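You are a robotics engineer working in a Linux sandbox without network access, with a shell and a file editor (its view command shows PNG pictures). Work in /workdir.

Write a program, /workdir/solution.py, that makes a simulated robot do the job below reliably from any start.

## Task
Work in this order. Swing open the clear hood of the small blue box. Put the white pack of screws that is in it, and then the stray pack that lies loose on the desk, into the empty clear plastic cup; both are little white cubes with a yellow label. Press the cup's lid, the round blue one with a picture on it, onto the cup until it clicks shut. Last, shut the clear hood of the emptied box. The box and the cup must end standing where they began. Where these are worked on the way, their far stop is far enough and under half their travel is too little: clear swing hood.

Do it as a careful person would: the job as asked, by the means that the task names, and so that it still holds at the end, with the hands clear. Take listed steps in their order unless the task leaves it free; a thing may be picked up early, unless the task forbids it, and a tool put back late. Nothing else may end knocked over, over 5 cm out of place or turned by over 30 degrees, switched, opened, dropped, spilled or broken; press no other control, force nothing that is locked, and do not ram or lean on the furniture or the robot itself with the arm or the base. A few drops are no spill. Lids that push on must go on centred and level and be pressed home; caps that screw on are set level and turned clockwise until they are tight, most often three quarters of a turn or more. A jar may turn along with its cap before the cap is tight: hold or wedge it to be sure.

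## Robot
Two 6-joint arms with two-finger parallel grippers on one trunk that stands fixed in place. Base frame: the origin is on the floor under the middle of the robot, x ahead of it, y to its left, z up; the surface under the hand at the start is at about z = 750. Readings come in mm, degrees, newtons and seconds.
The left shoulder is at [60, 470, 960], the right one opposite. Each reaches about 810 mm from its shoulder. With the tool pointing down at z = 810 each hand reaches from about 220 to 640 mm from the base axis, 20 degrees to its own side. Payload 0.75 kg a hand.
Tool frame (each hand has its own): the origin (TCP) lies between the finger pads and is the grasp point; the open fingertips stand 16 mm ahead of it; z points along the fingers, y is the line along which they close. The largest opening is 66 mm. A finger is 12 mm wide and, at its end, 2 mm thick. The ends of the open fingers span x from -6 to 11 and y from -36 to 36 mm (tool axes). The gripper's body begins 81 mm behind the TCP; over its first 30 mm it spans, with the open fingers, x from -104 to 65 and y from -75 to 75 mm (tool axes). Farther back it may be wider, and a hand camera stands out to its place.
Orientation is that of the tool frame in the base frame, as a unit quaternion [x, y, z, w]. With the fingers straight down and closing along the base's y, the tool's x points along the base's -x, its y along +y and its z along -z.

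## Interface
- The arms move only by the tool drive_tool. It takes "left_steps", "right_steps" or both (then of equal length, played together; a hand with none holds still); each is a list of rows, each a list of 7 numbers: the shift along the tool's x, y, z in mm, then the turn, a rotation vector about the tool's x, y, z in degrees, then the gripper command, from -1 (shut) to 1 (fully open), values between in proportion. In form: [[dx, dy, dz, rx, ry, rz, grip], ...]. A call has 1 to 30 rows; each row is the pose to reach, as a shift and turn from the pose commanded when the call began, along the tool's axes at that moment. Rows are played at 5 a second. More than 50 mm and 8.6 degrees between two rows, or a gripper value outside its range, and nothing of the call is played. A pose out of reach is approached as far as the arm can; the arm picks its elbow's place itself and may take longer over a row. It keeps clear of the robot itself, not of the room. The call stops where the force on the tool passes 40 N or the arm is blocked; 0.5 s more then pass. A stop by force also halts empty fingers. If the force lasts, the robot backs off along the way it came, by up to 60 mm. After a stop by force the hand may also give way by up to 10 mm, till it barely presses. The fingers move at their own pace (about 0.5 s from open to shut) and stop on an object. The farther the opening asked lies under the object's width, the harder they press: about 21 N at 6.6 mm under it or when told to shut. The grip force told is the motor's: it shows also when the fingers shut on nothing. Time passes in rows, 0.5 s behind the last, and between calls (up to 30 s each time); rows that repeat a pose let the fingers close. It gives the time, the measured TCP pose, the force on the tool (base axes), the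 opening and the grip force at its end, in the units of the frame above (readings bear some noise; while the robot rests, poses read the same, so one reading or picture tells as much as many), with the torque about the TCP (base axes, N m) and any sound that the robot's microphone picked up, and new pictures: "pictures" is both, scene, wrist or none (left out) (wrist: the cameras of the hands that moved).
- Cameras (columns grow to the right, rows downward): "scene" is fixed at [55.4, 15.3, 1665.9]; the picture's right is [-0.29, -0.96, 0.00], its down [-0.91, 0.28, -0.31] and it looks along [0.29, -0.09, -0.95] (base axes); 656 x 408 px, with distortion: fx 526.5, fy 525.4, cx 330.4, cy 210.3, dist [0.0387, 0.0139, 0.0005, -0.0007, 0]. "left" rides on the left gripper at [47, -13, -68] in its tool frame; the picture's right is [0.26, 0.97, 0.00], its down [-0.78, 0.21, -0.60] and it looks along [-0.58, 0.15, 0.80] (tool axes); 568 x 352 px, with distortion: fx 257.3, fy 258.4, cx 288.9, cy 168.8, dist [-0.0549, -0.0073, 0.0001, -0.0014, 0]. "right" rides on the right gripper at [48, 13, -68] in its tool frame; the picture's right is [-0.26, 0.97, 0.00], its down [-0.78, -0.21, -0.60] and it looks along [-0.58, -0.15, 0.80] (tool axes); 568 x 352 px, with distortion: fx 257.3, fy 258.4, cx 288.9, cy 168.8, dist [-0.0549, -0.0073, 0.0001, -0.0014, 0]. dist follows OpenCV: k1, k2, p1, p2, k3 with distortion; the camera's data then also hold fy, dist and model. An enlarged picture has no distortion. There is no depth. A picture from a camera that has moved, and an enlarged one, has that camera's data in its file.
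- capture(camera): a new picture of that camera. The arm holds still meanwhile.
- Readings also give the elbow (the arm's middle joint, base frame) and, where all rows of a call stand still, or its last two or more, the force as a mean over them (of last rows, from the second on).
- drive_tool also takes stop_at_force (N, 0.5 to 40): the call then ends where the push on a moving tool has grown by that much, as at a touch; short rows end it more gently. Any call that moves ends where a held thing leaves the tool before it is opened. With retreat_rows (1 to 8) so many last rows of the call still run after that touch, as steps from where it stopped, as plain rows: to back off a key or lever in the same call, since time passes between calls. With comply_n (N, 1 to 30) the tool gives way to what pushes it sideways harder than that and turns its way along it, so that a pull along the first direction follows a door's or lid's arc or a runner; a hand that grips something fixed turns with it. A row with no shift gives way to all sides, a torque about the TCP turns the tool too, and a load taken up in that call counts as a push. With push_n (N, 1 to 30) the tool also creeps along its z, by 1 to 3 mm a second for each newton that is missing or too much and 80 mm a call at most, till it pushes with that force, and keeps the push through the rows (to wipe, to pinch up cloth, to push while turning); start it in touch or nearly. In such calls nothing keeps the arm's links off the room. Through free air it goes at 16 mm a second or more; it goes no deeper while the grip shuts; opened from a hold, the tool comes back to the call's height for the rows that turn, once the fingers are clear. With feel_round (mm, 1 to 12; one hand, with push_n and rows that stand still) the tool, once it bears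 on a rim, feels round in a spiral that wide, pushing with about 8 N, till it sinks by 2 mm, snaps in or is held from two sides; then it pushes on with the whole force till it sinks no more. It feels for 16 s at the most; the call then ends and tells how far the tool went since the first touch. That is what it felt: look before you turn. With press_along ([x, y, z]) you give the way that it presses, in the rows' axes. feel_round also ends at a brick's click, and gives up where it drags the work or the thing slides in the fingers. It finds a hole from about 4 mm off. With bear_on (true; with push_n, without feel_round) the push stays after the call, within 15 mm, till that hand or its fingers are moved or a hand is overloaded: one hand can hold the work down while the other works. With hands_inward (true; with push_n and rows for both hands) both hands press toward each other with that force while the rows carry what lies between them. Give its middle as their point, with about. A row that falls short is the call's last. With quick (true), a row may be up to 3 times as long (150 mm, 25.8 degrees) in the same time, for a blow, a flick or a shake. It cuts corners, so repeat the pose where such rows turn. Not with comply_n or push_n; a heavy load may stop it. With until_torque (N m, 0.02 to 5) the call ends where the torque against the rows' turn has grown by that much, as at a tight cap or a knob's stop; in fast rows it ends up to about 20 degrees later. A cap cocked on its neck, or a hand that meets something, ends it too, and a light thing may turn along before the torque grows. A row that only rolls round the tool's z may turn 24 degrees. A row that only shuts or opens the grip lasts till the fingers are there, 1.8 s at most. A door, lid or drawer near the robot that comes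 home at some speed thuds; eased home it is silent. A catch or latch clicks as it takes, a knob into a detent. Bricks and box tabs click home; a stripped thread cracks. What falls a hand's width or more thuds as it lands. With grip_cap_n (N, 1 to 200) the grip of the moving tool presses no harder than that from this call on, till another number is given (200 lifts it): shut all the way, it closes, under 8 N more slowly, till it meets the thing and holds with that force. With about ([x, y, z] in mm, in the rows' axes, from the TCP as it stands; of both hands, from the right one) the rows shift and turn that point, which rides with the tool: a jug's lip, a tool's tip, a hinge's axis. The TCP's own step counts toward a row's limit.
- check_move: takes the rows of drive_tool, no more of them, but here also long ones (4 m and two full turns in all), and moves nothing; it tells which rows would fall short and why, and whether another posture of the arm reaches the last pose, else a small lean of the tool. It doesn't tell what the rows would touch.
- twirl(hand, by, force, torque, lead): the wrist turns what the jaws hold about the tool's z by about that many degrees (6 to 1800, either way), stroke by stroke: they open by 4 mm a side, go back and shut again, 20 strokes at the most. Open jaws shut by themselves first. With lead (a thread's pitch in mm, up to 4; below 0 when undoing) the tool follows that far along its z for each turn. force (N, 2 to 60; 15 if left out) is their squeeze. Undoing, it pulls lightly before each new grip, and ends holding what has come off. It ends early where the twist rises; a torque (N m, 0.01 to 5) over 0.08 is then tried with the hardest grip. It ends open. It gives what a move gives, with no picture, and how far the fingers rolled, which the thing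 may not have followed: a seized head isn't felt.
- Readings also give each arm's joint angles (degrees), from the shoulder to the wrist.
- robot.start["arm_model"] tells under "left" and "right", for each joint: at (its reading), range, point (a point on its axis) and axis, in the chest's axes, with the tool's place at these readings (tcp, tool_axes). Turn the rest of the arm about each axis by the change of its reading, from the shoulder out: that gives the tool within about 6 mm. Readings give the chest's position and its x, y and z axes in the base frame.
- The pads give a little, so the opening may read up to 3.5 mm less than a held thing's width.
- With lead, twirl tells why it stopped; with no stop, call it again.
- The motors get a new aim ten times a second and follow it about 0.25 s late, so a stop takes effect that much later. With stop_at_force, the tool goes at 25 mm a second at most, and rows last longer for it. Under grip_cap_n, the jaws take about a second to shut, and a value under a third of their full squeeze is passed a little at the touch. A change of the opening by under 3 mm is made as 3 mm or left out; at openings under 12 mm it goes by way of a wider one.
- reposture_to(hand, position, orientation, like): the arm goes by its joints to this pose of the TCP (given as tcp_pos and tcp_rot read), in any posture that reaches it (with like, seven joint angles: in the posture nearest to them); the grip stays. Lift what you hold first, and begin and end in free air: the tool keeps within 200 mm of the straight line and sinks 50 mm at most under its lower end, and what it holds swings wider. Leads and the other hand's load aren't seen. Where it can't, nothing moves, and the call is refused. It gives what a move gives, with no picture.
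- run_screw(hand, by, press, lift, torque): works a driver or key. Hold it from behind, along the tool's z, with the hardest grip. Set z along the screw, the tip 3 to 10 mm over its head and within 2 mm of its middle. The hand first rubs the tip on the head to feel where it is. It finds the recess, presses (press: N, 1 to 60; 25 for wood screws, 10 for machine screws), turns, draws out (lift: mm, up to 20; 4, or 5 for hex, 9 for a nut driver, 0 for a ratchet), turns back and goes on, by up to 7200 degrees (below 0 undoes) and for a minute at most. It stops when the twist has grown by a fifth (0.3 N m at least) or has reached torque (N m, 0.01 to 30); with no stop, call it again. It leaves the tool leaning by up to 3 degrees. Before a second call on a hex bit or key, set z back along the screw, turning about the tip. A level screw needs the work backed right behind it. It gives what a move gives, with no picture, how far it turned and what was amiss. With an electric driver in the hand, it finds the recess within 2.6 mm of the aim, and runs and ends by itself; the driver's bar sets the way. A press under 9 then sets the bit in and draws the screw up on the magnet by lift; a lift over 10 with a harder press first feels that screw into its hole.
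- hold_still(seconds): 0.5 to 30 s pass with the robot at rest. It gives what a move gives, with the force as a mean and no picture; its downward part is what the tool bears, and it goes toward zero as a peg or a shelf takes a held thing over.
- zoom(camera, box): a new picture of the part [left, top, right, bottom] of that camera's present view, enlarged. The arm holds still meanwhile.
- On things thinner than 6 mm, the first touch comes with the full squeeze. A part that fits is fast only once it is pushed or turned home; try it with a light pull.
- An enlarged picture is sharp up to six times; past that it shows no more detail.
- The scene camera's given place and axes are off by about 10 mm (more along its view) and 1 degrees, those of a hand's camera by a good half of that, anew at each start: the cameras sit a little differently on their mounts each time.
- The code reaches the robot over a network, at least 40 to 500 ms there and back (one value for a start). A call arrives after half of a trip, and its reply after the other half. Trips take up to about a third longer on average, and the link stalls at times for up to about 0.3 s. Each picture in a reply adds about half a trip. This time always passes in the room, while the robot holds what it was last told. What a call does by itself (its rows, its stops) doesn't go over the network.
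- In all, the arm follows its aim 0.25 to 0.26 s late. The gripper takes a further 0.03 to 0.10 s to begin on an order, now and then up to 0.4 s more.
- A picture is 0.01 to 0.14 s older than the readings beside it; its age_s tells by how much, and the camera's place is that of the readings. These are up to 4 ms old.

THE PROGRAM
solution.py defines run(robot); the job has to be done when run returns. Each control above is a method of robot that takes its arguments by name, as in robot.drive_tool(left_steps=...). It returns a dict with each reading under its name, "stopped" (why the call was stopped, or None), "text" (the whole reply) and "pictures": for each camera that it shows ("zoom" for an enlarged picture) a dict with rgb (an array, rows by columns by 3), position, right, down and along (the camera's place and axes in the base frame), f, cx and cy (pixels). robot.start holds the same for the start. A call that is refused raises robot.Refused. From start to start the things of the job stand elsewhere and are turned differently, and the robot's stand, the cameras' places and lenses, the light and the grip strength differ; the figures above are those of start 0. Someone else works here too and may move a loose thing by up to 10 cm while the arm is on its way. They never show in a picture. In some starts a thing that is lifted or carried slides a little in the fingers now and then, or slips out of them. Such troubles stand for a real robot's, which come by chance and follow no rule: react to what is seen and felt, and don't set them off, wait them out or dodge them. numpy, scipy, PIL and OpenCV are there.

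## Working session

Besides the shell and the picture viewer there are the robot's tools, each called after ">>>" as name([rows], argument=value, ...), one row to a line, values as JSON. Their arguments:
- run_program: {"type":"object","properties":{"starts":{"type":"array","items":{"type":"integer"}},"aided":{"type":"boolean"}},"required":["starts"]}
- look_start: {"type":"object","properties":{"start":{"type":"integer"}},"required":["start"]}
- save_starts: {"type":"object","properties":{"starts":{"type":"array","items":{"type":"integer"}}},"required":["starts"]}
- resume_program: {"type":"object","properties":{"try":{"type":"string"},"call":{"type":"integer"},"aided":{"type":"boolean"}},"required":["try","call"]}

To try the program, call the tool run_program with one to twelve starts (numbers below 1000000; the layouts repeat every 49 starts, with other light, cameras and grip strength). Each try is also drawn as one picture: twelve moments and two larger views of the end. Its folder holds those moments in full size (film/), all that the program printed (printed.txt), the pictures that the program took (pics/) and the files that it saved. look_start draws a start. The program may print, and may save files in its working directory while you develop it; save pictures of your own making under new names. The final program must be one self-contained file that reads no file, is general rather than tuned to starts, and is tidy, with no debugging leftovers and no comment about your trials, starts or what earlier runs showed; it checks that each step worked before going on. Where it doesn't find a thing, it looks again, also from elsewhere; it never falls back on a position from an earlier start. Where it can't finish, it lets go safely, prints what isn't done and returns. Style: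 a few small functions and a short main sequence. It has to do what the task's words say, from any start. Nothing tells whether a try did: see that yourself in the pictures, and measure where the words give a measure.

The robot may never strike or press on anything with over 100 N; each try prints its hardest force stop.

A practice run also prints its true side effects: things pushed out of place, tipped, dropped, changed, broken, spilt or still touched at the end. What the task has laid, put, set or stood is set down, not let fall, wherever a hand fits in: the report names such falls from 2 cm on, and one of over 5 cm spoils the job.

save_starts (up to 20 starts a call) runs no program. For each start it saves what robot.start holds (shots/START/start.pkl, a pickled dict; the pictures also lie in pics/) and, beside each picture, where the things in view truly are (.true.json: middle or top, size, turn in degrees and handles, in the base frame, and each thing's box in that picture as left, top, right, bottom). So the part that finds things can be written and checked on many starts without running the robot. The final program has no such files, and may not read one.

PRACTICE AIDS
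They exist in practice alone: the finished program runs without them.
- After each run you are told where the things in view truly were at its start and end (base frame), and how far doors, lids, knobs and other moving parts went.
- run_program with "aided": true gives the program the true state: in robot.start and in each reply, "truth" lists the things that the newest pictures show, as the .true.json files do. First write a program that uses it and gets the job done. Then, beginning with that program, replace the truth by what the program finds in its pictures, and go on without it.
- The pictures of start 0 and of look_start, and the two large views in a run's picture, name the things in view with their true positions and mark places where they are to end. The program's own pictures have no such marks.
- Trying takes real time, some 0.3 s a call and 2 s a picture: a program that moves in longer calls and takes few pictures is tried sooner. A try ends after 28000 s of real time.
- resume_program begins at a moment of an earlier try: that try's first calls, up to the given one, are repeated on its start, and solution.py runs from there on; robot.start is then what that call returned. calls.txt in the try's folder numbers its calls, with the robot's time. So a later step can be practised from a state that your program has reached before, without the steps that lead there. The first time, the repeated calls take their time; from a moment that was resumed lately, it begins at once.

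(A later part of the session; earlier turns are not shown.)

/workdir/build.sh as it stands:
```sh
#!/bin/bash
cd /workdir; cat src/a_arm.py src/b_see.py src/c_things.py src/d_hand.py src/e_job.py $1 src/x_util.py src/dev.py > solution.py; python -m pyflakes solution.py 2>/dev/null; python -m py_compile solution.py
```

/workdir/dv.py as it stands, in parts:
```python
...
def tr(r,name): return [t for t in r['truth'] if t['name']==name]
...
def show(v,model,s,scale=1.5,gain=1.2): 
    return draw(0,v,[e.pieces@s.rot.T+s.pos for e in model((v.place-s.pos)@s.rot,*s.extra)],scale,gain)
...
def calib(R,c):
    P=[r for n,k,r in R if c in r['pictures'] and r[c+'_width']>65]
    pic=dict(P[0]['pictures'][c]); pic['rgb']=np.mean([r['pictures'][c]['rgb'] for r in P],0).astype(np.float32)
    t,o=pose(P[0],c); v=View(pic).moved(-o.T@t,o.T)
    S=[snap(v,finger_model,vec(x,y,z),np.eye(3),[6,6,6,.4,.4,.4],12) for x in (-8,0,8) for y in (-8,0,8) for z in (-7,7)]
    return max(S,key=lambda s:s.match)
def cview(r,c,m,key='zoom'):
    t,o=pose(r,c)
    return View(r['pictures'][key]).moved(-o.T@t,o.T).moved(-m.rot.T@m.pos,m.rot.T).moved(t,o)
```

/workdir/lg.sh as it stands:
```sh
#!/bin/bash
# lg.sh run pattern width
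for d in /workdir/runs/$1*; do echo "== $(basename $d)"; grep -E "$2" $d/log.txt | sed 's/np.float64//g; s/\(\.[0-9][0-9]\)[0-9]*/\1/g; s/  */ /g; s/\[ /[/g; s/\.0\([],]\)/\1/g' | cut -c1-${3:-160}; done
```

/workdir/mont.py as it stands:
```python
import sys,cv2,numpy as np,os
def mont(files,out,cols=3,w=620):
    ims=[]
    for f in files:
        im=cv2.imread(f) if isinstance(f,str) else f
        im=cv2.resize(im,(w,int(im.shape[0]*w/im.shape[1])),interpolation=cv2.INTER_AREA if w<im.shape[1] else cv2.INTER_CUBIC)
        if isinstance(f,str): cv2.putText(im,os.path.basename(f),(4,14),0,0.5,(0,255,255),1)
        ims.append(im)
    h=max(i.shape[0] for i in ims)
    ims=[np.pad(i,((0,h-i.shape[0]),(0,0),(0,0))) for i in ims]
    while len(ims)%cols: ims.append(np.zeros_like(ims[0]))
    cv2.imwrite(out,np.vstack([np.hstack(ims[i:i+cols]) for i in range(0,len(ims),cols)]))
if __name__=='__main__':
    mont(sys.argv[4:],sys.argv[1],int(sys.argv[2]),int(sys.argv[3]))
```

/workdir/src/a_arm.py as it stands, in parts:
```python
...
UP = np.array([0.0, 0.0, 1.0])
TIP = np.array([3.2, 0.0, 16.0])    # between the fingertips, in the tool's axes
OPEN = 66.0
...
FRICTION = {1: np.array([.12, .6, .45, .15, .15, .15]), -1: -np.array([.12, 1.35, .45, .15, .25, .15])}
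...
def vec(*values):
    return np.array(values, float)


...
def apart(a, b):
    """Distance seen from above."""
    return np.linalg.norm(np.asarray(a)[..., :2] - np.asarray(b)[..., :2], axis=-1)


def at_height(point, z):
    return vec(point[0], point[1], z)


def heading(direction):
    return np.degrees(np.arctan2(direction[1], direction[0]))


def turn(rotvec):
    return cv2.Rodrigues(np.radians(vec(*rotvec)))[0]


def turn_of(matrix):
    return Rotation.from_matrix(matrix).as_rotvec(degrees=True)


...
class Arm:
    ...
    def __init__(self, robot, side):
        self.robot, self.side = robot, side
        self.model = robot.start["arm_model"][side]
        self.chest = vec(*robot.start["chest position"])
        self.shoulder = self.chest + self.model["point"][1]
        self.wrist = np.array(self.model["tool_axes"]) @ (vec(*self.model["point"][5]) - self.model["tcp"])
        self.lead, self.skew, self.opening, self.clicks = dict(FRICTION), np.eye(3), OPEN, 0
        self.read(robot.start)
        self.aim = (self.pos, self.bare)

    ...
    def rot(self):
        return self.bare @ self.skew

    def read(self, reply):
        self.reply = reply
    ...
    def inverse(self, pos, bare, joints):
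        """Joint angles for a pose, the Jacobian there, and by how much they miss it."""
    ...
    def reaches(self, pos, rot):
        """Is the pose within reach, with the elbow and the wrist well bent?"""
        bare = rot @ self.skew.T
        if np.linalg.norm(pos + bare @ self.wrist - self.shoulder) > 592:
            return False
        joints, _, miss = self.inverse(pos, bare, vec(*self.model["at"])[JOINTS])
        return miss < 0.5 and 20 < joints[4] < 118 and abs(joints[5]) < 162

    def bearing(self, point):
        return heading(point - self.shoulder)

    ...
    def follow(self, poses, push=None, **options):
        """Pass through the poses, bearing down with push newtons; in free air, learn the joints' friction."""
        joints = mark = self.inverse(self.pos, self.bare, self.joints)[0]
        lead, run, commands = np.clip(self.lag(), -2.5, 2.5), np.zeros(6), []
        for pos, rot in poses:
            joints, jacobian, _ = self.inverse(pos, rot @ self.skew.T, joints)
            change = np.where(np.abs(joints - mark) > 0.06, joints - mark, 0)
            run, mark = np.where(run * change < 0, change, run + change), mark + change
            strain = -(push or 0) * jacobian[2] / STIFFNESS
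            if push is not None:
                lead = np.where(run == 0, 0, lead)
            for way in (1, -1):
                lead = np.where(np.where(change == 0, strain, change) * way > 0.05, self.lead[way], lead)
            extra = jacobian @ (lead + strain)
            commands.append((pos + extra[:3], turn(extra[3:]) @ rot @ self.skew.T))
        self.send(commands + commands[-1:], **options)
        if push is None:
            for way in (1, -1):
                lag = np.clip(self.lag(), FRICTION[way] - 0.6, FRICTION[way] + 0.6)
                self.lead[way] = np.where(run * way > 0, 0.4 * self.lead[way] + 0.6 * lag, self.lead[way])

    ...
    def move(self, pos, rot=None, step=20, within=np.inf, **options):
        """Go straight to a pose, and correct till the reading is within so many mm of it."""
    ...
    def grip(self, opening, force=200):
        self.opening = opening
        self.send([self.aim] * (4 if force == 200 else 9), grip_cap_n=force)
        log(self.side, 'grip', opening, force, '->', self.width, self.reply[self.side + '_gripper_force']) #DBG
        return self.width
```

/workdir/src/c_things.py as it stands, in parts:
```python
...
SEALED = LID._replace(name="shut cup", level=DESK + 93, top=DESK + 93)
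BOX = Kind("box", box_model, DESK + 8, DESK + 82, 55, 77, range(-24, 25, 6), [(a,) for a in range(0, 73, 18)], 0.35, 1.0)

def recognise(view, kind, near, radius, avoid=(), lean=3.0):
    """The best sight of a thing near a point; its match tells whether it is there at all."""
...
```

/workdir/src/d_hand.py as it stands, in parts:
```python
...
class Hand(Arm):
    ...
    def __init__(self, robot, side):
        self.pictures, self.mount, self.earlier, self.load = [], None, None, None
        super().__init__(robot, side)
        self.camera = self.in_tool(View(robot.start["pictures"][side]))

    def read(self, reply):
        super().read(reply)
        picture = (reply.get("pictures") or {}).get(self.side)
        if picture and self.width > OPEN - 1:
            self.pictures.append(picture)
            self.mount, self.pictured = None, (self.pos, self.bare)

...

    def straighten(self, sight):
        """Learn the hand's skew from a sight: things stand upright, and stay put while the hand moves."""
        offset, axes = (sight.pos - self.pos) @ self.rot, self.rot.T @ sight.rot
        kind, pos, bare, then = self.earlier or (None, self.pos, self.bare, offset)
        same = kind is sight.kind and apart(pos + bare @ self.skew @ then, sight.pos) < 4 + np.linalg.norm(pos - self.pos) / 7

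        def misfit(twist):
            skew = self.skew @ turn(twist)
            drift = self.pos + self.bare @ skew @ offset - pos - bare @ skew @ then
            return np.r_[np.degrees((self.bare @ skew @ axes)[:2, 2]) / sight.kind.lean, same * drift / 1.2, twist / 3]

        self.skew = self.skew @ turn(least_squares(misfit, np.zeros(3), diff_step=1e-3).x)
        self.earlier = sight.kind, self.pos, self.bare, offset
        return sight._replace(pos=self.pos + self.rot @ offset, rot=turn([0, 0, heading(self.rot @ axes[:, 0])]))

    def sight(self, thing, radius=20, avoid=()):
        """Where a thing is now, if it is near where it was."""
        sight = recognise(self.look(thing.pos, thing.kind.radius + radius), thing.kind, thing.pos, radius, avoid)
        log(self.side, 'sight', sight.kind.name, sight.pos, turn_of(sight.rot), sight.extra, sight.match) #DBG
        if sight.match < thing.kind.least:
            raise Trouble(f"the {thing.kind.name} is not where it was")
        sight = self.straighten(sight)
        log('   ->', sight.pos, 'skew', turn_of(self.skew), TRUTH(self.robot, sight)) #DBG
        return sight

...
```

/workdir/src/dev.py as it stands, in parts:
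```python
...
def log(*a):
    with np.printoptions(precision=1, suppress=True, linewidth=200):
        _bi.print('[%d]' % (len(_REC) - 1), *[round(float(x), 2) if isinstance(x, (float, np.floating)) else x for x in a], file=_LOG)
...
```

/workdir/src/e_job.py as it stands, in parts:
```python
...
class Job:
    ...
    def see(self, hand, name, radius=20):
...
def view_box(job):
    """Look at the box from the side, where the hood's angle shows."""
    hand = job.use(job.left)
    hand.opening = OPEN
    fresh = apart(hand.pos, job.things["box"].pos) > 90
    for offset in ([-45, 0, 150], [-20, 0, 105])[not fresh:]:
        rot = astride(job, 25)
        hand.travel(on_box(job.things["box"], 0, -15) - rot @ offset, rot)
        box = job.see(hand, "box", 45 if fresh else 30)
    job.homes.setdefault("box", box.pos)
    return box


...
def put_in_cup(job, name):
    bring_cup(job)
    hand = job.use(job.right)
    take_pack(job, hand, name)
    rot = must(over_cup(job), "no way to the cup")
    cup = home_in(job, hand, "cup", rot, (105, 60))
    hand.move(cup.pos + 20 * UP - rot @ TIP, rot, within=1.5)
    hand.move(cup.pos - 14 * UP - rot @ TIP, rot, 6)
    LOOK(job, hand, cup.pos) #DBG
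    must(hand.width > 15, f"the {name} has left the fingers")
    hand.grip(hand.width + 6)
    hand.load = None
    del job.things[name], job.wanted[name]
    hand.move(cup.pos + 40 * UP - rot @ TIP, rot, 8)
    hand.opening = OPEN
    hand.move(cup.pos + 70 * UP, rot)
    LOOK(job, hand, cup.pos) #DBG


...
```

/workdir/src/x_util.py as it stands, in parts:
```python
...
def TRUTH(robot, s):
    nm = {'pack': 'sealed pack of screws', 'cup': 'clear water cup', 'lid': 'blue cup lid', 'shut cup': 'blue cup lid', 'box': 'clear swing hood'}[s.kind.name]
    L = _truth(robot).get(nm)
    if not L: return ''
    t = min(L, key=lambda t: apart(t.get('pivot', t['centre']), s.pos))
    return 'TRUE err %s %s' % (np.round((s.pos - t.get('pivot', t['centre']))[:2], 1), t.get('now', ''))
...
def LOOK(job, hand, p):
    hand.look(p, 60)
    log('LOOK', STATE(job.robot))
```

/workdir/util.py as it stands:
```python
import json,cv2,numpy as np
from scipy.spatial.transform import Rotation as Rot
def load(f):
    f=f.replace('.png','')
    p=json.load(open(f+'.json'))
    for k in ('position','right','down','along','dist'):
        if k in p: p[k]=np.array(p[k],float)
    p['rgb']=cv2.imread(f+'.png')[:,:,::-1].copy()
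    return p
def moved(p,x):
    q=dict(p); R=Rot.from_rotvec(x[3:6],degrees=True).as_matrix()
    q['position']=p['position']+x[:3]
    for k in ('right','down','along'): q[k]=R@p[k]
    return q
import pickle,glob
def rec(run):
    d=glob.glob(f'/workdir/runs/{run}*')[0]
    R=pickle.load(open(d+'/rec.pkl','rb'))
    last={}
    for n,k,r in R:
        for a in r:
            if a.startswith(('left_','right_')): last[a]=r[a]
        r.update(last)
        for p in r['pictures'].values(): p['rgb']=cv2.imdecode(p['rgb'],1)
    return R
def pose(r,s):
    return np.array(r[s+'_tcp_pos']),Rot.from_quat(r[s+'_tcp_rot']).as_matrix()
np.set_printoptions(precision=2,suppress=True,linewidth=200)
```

```bash
cd /workdir; cat > t8.py <<'E'
from dv import *
R=rec('016'); m=calib(R,'left'); ims=[]
for i in (21,36,54,58):
    r=R[i][2]; v=cview(r,'left',m); t=tr(r,'clear swing hood')[0]
    s=recognise(v,BOX,vec(*t['pivot']),30,lean=5)
    print(i,s.pos,turn_of(s.rot),s.extra,s.match,t['pivot'],t['now'])
    ims.append(show(v,box_model,s,1.5,1.6))
mont(ims,'v/a.png',2,640)
E
python t8.py
```

```text
21 [469.19  73.05 757.73] [-2.08  2.13  2.79] [2.02] 0.636689289228061 [472.0, 75.0, 788.0] -0.0
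36 [464.61  74.45 757.34] [-2.18  5.32  3.67] [10.48] 0.5814380439577204 [469.0, 77.0, 788.0] 18.8
54 [465.03  74.51 758.31] [-1.9   1.98  3.91] [73.05] 0.5677259754188185 [469.0, 77.0, 788.0] 72.0
58 [464.4   76.86 756.28] [-2.34  1.82  4.27] [72.14] 0.6554689539109098 [469.0, 77.0, 788.0] 72.0
```

View /workdir/v/a.png

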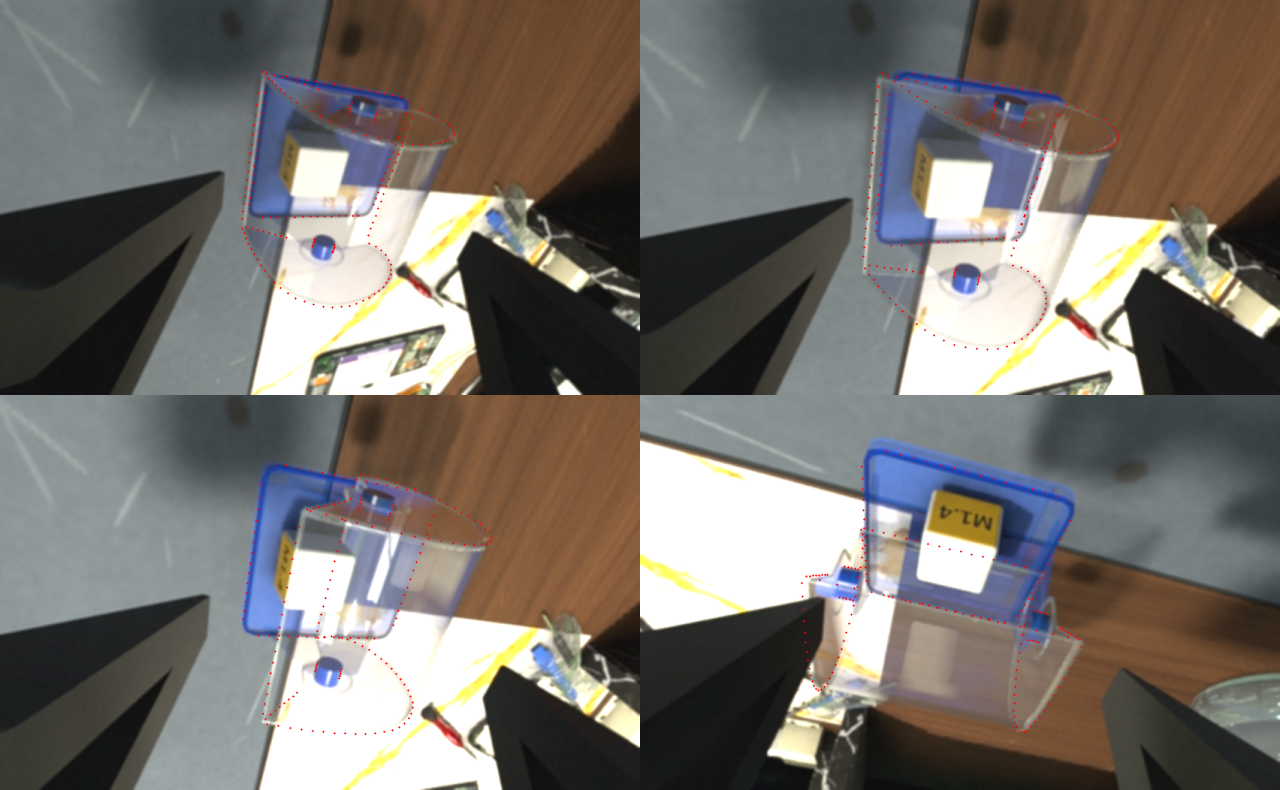

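```bash
cd /workdir; python - <<'E'
s=open('src/a_arm.py').read()
s=s.replace('''        return self.bare @ self.skew

''','''        return self.bend(self.pos) @ self.bare

    def bend(self, pos, more=0):
        """The turn from the read to the true orientation; it swings round with the arm."""
        return turn(turn([0, 0, self.bearing(pos)]) @ (self.skew + more))

''')
s=s.replace("dict(FRICTION), np.eye(3), OPEN, 0","dict(FRICTION), np.zeros(3), OPEN, 0")
s=s.replace("bare = rot @ self.skew.T\n","bare = self.bend(pos).T @ rot\n")
s=s.replace('''            joints, jacobian, _ = self.inverse(pos, rot @ self.skew.T, joints)
''','''            bare = self.bend(pos).T @ rot
            joints, jacobian, _ = self.inverse(pos, bare, joints)
''')
s=s.replace("turn(extra[3:]) @ rot @ self.skew.T","turn(extra[3:]) @ bare")
open('src/a_arm.py','w').write(s)
s=open('src/d_hand.py').read()
old=s[s.index("    def straighten"):s.index("    def sight")]
new='''    def straighten(self, sight):
        """Learn the hand's skew from a sight: things stand upright, and stay put while the hand moves."""
        offset, axes = (sight.pos - self.pos) @ self.rot, self.rot.T @ sight.rot
        kind, pos, bare, then = self.earlier or (None, self.pos, self.bare, offset)
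        moved, turned = np.linalg.norm(pos - self.pos), np.linalg.norm(turn_of(bare @ self.bare.T))
        same = kind is sight.kind and apart(pos + self.bend(pos) @ bare @ then, sight.pos) < 4 + moved / 7
        sure = np.linalg.cholesky(np.linalg.inv(self.doubt + np.eye(3) * (0.1 + (moved / 90) ** 2 + (turned / 25) ** 2)))

        def misfit(more):
            rot = self.bend(self.pos, more) @ self.bare
            drift = self.pos + rot @ offset - pos - self.bend(pos, more) @ bare @ then
            return np.r_[np.degrees((rot @ axes)[:2, 2]) / sight.kind.lean, same * drift / 1.2, more @ sure]

        fit = least_squares(misfit, np.zeros(3), diff_step=1e-3)
        self.skew, self.doubt = self.skew + fit.x, np.linalg.inv(fit.jac.T @ fit.jac + np.eye(3) / 60)
        self.earlier = sight.kind, self.pos, self.bare, offset
        log('   z', (self.pos + self.rot @ offset)[2] - sight.kind.level) #DBG
        return sight._replace(pos=at_height(self.pos + self.rot @ offset, sight.kind.level),
                              rot=turn([0, 0, heading(self.rot @ axes[:, 0])]))

'''
s=s.replace(old,new)
s=s.replace("turn_of(self.skew), TRUTH","self.skew, TRUTH")
s=s.replace("        super().__init__(robot, side)\n","        self.doubt = np.eye(3) * 12\n        super().__init__(robot, side)\n")
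open('src/d_hand.py','w').write(s)
s=open('src/c_things.py').read()
s=s.replace("0.35, 1.0)","0.35, 1.5)")
open('src/c_things.py','w').write(s)
s=open('src/e_job.py').read()
s=s.replace("hand.move(cup.pos - 14 * UP - rot @ TIP, rot, 6)","hand.move(cup.pos - 4 * UP - rot @ TIP, rot, 6)")
s=s.replace("""    hand.grip(hand.width + 6)
""","""    hand.grip(hand.width + 7)
""")
s=s.replace("""    hand.opening = OPEN
    hand.move(cup.pos + 70 * UP, rot)
    LOOK(job, hand, cup.pos) #DBG
""","""    hand.opening = OPEN
    hand.move(cup.pos + 40 * UP - 25 * rot[:, 0], rot)
    LOOK(job, hand, cup.pos) #DBG
    job.see(hand, "cup")
""")
open('src/e_job.py','w').write(s)
E
./build.sh
```

```text
(no output)
```

>>> run_program(starts=[23], aided=true)

```text
start 23: the program ran to its end; ended at 283 s after 184 calls; force stops 1, the hardest at 45 N; side effects: water cup/cap is still touched; picture: runs/017_start23/film.png
truly, at the start (base frame, mm): clear swing hood middle [468.0, 75.0, 803.0], turned to -0.0 degrees (shut 0.0, open 72.0); sealed pack of screws middle [467.0, 75.0, 765.0], turned -90.0 degrees; clear water cup middle [300.0, -184.0, 795.0], turned 178.0 degrees; sealed pack of screws middle [292.0, -349.0, 761.0], turned 48.0 degrees; blue cup lid middle [430.0, -250.0, 863.0], turned -90.0 degrees; white talc bottle middle [430.0, -250.0, 803.0], turned -90.0 degrees; blue bottle cap middle [538.0, 279.0, 1061.0], turned -50.0 degrees; blue swing-hood box middle [479.0, 75.0, 772.0], turned -90.0 degrees; large water bottle middle [538.0, 279.0, 907.0], turned -50.0 degrees; loudspeaker module middle [534.0, -168.0, 755.0], turned -87.0 degrees; used tissue wad middle [596.0, -201.0, 753.0]; white phone battery middle [583.0, -146.0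, 755.0], turned -87.0 degrees; red precision screwdriver middle [609.0, -46.0, 754.0], turned -131.0 degrees; opened grey phone middle [597.0, -145.0, 753.0], turned -87.0 degrees; short side strap middle [522.0, -459.0, 757.0]; green main board middle [616.0, -300.0, 755.0], turned 112.0 degrees
truly, at the end (base frame, mm): clear swing hood middle [481.0, 73.0, 797.0], turned to 72.0 degrees (shut 0.0, open 72.0); sealed pack of screws middle [297.0, -185.0, 780.0], turned -120.0 degrees; clear water cup middle [297.0, -186.0, 795.0], turned 174.0 degrees; sealed pack of screws middle [295.0, -184.0, 802.0], turned 39.0 degrees; blue cup lid middle [298.0, -186.0, 840.0], turned -83.0 degrees; white talc bottle cap middle [430.0, -250.0, 855.0], turned -90.0 degrees; white talc bottle middle [430.0, -250.0, 803.0], turned -90.0 degrees; loudspeaker module middle [534.0, -168.0, 755.0], turned -87.0 degrees; white phone battery middle [583.0, -146.0, 755.0], turned -87.0 degrees; used tissue wad middle [596.0, -201.0, 753.0]; opened grey phone middle [597.0, -145.0, 753.0], turned -87.0 degrees; blue swing-hood box middle [475.0, 73.0, 772.0], turned -89.0 degrees; blue bottle cap middle [538.0, 279.0, 1061.0], turned -50.0 degrees; red precision screwdriver middle [609.0, -46.0, 754.0], turned -131.0 degrees; green main board middle [616.0, -300.0, 755.0], turned 112.0 degrees; large water bottle middle [538.0, 279.0, 907.0], turned -50.0 degrees
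truly, parts that move: clear swing hood turns from 0 (shut) to 72 (open) degrees: -0 at the start, -0 to 72 on the way, 72 at the end; warmer switch slides from 0 (shut) to 16 (open) mm: -0 at the start, -0 to -0 on the way, -0 at the end; watch bracelet end turns from 0 (shut) to 100 (open) degrees: -0 at the start, -0 to -0 on the way, -0 at the end
^^^^
  File "solution.py", line 965, in run
    press_lid(job)
    ~~~~~~~~~^^^^^
  File "solution.py", line 947, in press_lid
    hand.follow([(touch, rot)] * 2, push)
    ~~~~~~~~~~~^^^^^^^^^^^^^^^^^^^^^^^^^^
  File "solution.py", line 168, in follow
    self.send(commands + commands[-1:], **options)
    ~~~~~~~~~^^^^^^^^^^^^^^^^^^^^^^^^^^^^^^^^^^^^^
  File "solution.py", line 145, in send
    raise Trouble(f"the {self.side} arm was stopped: {self.reply['stopped'] or 'out of reach'}")
<run_path>.Trouble: the right arm was stopped: stopped in row 3 (right hand): the force on the tool passed its limit at 45 N (the readings are from after the stop); the commanded pose is now the measured one
```

```bash
cd /workdir; ./lg.sh 017 "twist|roll|SOUND|STOP|LOOK|pack in|grip|held|\] lid|press|->" 210 | sed "s/'//g; s/(hood, 7[0-9.]*, [^)]*), //; s/(lid, \[430, -250, 863\], 0)//"
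```

```text
== 017_start23
[17] -> [474.1 78.2 758. ] skew [2.5 -0.1 0. ] TRUE err [2.1 3.2] -0.0
[21] -> [471.5 75.9 758. ] skew [2.5 0.1 -1.9] TRUE err [-0.5 0.9] -0.0
[25] twist 42 [-0.3 0.3 -1.5] [-1.3 1.3 7.6] [(hood, 0.1, [473, 75, 788])]
[26] twist 39 [-1.7 0.5 -0.8] [-3.2 -0.3 8.4] [(hood, 0.1, [473, 75, 788])]
[27] twist 36 [-1.6 -0.5 -0.5] [-11.2 10.9 19. ] [(hood, 0.3, [473, 75, 788])]
[28] twist 33 [-0.1 -0.6 -1.1] [-9.2 10.2 17.7] [(hood, 7.4, [472, 75, 788])]
[29] twist 30 [0. -0.8 -1.1] [-9.7 10.5 19.6] [(hood, 10.1, [472, 75, 788])]
[30] twist 27 [0. -1.1 -0.8] [-8.6 8.9 16. ] [(hood, 13.2, [473, 76, 788])]
[31] twist 24 [0.1 -1.5 -0.7] [-10.1 9.8 18.8] [(hood, 16.3, [473, 76, 788])]
[32] twist 21 [0.5 -1.8 -0.5] [-11.1 10.8 18.2] [(hood, 19.3, [473, 76, 788])]
[36] -> [470.2 77. 758. ] skew [3.3 -0.2 -2.4] TRUE err [-0.8 1. ] 19.1
[40] twist 42 [-0.1 0.2 -0.7] [-8.2 8.3 27.6] [(hood, 19.9, [473, 75, 788])]
[41] twist 39 [-0.5 1. 0.1] [-0.3 -1.2 9.7] [(hood, 22.6, [473, 75, 788])]
[42] twist 36 [0.2 -0. -0.1] [-12.3 13.6 26.8] [(hood, 25.8, [473, 75, 788])]
[43] twist 33 [0.4 -0.6 0.1] [-13.9 15.2 27.1] [(hood, 28.8, [473, 75, 788])]
[44] twist 30 [0.7 -1.1 0.6] [-13.9 15.2 27.3] [(hood, 31.7, [474, 75, 788])]
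[45] twist 27 [1.1 -1.3 0.8] [-11.3 10.2 27.5] [(hood, 34.9, [474, 75, 788])]
[46] twist 24 [1.2 -1.8 1.4] [-11.7 12.1 26.2] [(hood, 38, [474, 75, 788])]
[47] twist 21 [1.5 -2.1 1.4] [-13.1 14.5 26.5] [(hood, 40.9, [474, 75, 788])]
[51] -> [473.2 76.7 758. ] skew [3.8 -0.7 -2.6] TRUE err [0.2 0.7] 41.0
[54] roll 46.56 [-2. -1.4 -3.5] [-14.1 15.3 2.5] [(hood, 72, [468, 73, 788])]
[60] -> [469. 73.8 758. ] skew [3.5 -0.5 -2.5] TRUE err [1. 0.8] 72.0
[64] -> [466.9 76.6 758. ] skew [3.9 1.2 -1.5] TRUE err [-1.1 3.6] 72.0
[66] -> [466. 76.4 758. ] skew [3.6 1.3 -1.6] TRUE err [-2. 3.4] 72.0
[67] -> [457.7 75.5 775.5] skew [3.6 1.3 -1.6] TRUE err [-2.3 2.5] 
[67] pack in box [-8.3 -0.7 17.5] 0.6
[70] LOOK [(screws, [460, 73, 765], 0), (cup, [300, -184, 795], 0), (screws, [292, -349, 761], 0)]
[72] LOOK [(screws, [460, 73, 765], 0), (cup, [300, -184, 795], 0), (screws, [292, -349, 761], 0)]
[73] left grip 0 14 -> 25.2 12.0
[75] LOOK [(screws, [410, 68, 801], 1), (cup, [300, -184, 795], 0), (screws, [292, -349, 761], 0), ]
[80] LOOK [(screws, [354, 7, 764], 12), (cup, [300, -184, 795], 0), (screws, [292, -349, 761], 0), ]
[81] left grip 41.2 200 -> 41.1 0.0
[88] -> [358.7 6.5 771.5] skew [0. -0. -0.] TRUE err [2.7 0.5] 
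[90] -> [355.5 8.2 771.5] skew [1.3 0.1 0.3] TRUE err [-0.5 2.2] 
[92] -> [355.2 8.8 771.5] skew [1.5 0. 0.3] TRUE err [-0.8 2.8] 
[95] right grip 0 14 -> 25.2 12.6
[97] LOOK [(screws, [355, 5, 787], 1), (cup, [300, -184, 795], 0), (screws, [292, -349, 761], 0), ]
[100] -> [301.4 -182. 839.5] skew [1.7 0.3 0.3] TRUE err [1.4 2. ] 
[102] -> [300.6 -182.7 839.5] skew [1.6 0.5 -0.4] TRUE err [0.6 1.3] 
[105] LOOK [(screws, [301, -184, 836], 14), (cup, [300, -184, 795], 0), (screws, [292, -349, 761], 0), ]
[106] right grip 32.2 200 -> 32.2 0.0
[109] LOOK [(screws, [299, -184, 783], 4), (cup, [300, -185, 795], 0), (screws, [292, -349, 761], 0), ]
[110] -> [299.8 -182.8 839.5] skew [2.5 1.2 -0.6] TRUE err [-0.2 2.2] 
[113] -> [289.3 -347.7 771.5] skew [2.4 1.2 -0.6] TRUE err [-2.7 1.3] 
[115] -> [290.3 -347.7 771.5] skew [2. 1. -0.6] TRUE err [-1.7 1.3] 
[117] -> [290.9 -347. 771.5] skew [2.1 0.7 -0.8] TRUE err [-1.1 2. ] 
[121] right grip 0 14 -> 25.2 13.5
[123] LOOK [(screws, [299, -184, 783], 4), (cup, [300, -185, 795], 0), (screws, [291, -347, 793], 0), ]
[126] -> [300.1 -181.8 839.5] skew [2.2 0.2 -0.9] TRUE err [0.1 3.2] 
[128] -> [299.6 -182.4 839.5] skew [2.5 0.8 -0.9] TRUE err [-0.4 2.6] 
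[131] LOOK [(screws, [299, -184, 783], 4), (cup, [300, -185, 795], 0), (screws, [301, -183, 836], 1), ]
[132] right grip 32.2 200 -> 32.2 0.0
[135] LOOK [(screws, [299, -183, 781], 5), (cup, [299, -183, 795], 0), (screws, [297, -182, 803], 5), ]
[136] -> [300.3 -181. 839.5] skew [2.3 0.6 0.8] TRUE err [1.3 2. ] 
[138] -> [299.7 -181.4 839.5] skew [2. 0.4 0.5] TRUE err [0.7 1.6] 
[140] -> [298.9 -181.5 839.5] skew [2.4 1.6 0.3] TRUE err [-0.1 1.5] 
[143] -> [432.2 -246.2 866. ] skew [2.6 -1. 0.3] TRUE err [2.2 3.8] 
[145] -> [431.3 -249. 866. ] skew [1.7 -0.2 -0.3] TRUE err [1.3 1. ] 
[148] -> [431.3 -249.1 866. ] skew [1.4 0.6 -0.3] TRUE err [1.3 0.9] 
[150] LOOK [(screws, [299, -183, 781], 5), (cup, [299, -183, 795], 0), (screws, [297, -182, 803], 5), ]
[151] right grip 0 15 -> 61.9 13.3
[156] held [4.8 0.1 8.4] [5.2 1.5 8.6] [0.1 -0.5 15. ] 0.86
[161] LOOK [(screws, [299, -183, 781], 5), (cup, [299, -183, 795], 0), (screws, [297, -182, 803], 5), (lid, [299, -182, 851], 0)]
[163] lid 4 [-0. 0.5 1.3] [1.4 5.7 15.1] 61.9 [(screws, [297, -183, 781], 5), (cup, [297, -183, 795], 0), (screws, [295, -182, 803], 5), (lid, [298, -183, 841], 0)]
[164] lid 8 [-0.1 0.2 0.9] [1.5 3.7 16.9] 61.9 [(screws, [297, -183, 781], 5), (cup, [297, -183, 795], 0), (screws, [295, -181, 802], 5), (lid, [298, -183, 841], 0)]
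[165] lid 12 [-0.6 -1. -0.5] [3.3 6. 18.6] 61.9 [(screws, [297, -183, 781], 4), (cup, [297, -184, 795], 0), (screws, [295, -182, 802], 4), (lid, [297, -184, 841], 0)]
[166] lid 16 [-3.9 -7. -11.7] [2. 3.8 6.6] 58.5 [(screws, [296, -185, 781], 4), (cup, [296, -186, 796], 3), (screws, [294, -184, 803], 4), (lid, [295, -189, 841], 3)]
[168] right grip 66.0 200 -> 66.0 0.0
[171] -> [299.3 -184.4 843. ] skew [0.9 0.4 -0.3] TRUE err [1.3 0.6] 
[177] press 4 [0.5 -0. 1.2] [1. 1.7 14.3] 29.9 [(screws, [297, -184, 780], 5), (cup, [298, -185, 795], 0), (screws, [296, -183, 802], 5), (lid, [298, -185, 841], 0)]
[178] press 8 [1. 0.2 1.1] [2.4 2.7 18.7] 29.9 [(screws, [297, -184, 780], 4), (cup, [298, -185, 795], 0), (screws, [296, -182, 802], 4), (lid, [298, -185, 840], 0)]
[179] SOUND heard: snap
[179] press 12 [0.1 -0.9 0. ] [-3.4 -4.4 18.9] 29.9 [(screws, [297, -184, 780], 5), (cup, [298, -185, 795], 1), (screws, [296, -183, 802], 5), (lid, [297, -185, 839], 1)]
[180] press 16 [-0.4 -1.1 0. ] [1.9 1.5 23.7] 29.9 [(screws, [297, -185, 780], 5), (cup, [297, -185, 795], 1), (screws, [295, -183, 802], 5), (lid, [297, -186, 839], 1)]
[181] press 20 [0.3 -0.6 -0.1] [5. 5.5 31. ] 29.9 [(screws, [297, -185, 780], 5), (cup, [297, -185, 795], 0), (screws, [295, -183, 802], 5), (lid, [298, -185, 839], 0)]
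[182] press 24 [-0.4 -1.3 -0.2] [2.8 2.5 28.9] 29.9 [(screws, [296, -185, 780], 5), (cup, [297, -186, 795], 0), (screws, [295, -184, 802], 5), (lid, [297, -186, 839], 0)]
[183] press 28 [-0.2 -1.1 -0.2] [2.3 1.9 36. ] 29.9 [(screws, [296, -185, 780], 5), (cup, [297, -186, 795], 0), (screws, [295, -184, 802], 5), (lid, [297, -186, 839], 0)]
[184] STOPPED stopped in row 3 (right hand): the force on the tool passed its limit at 45 N (the readings are from after the stop); the commanded pose is now the measured one
```

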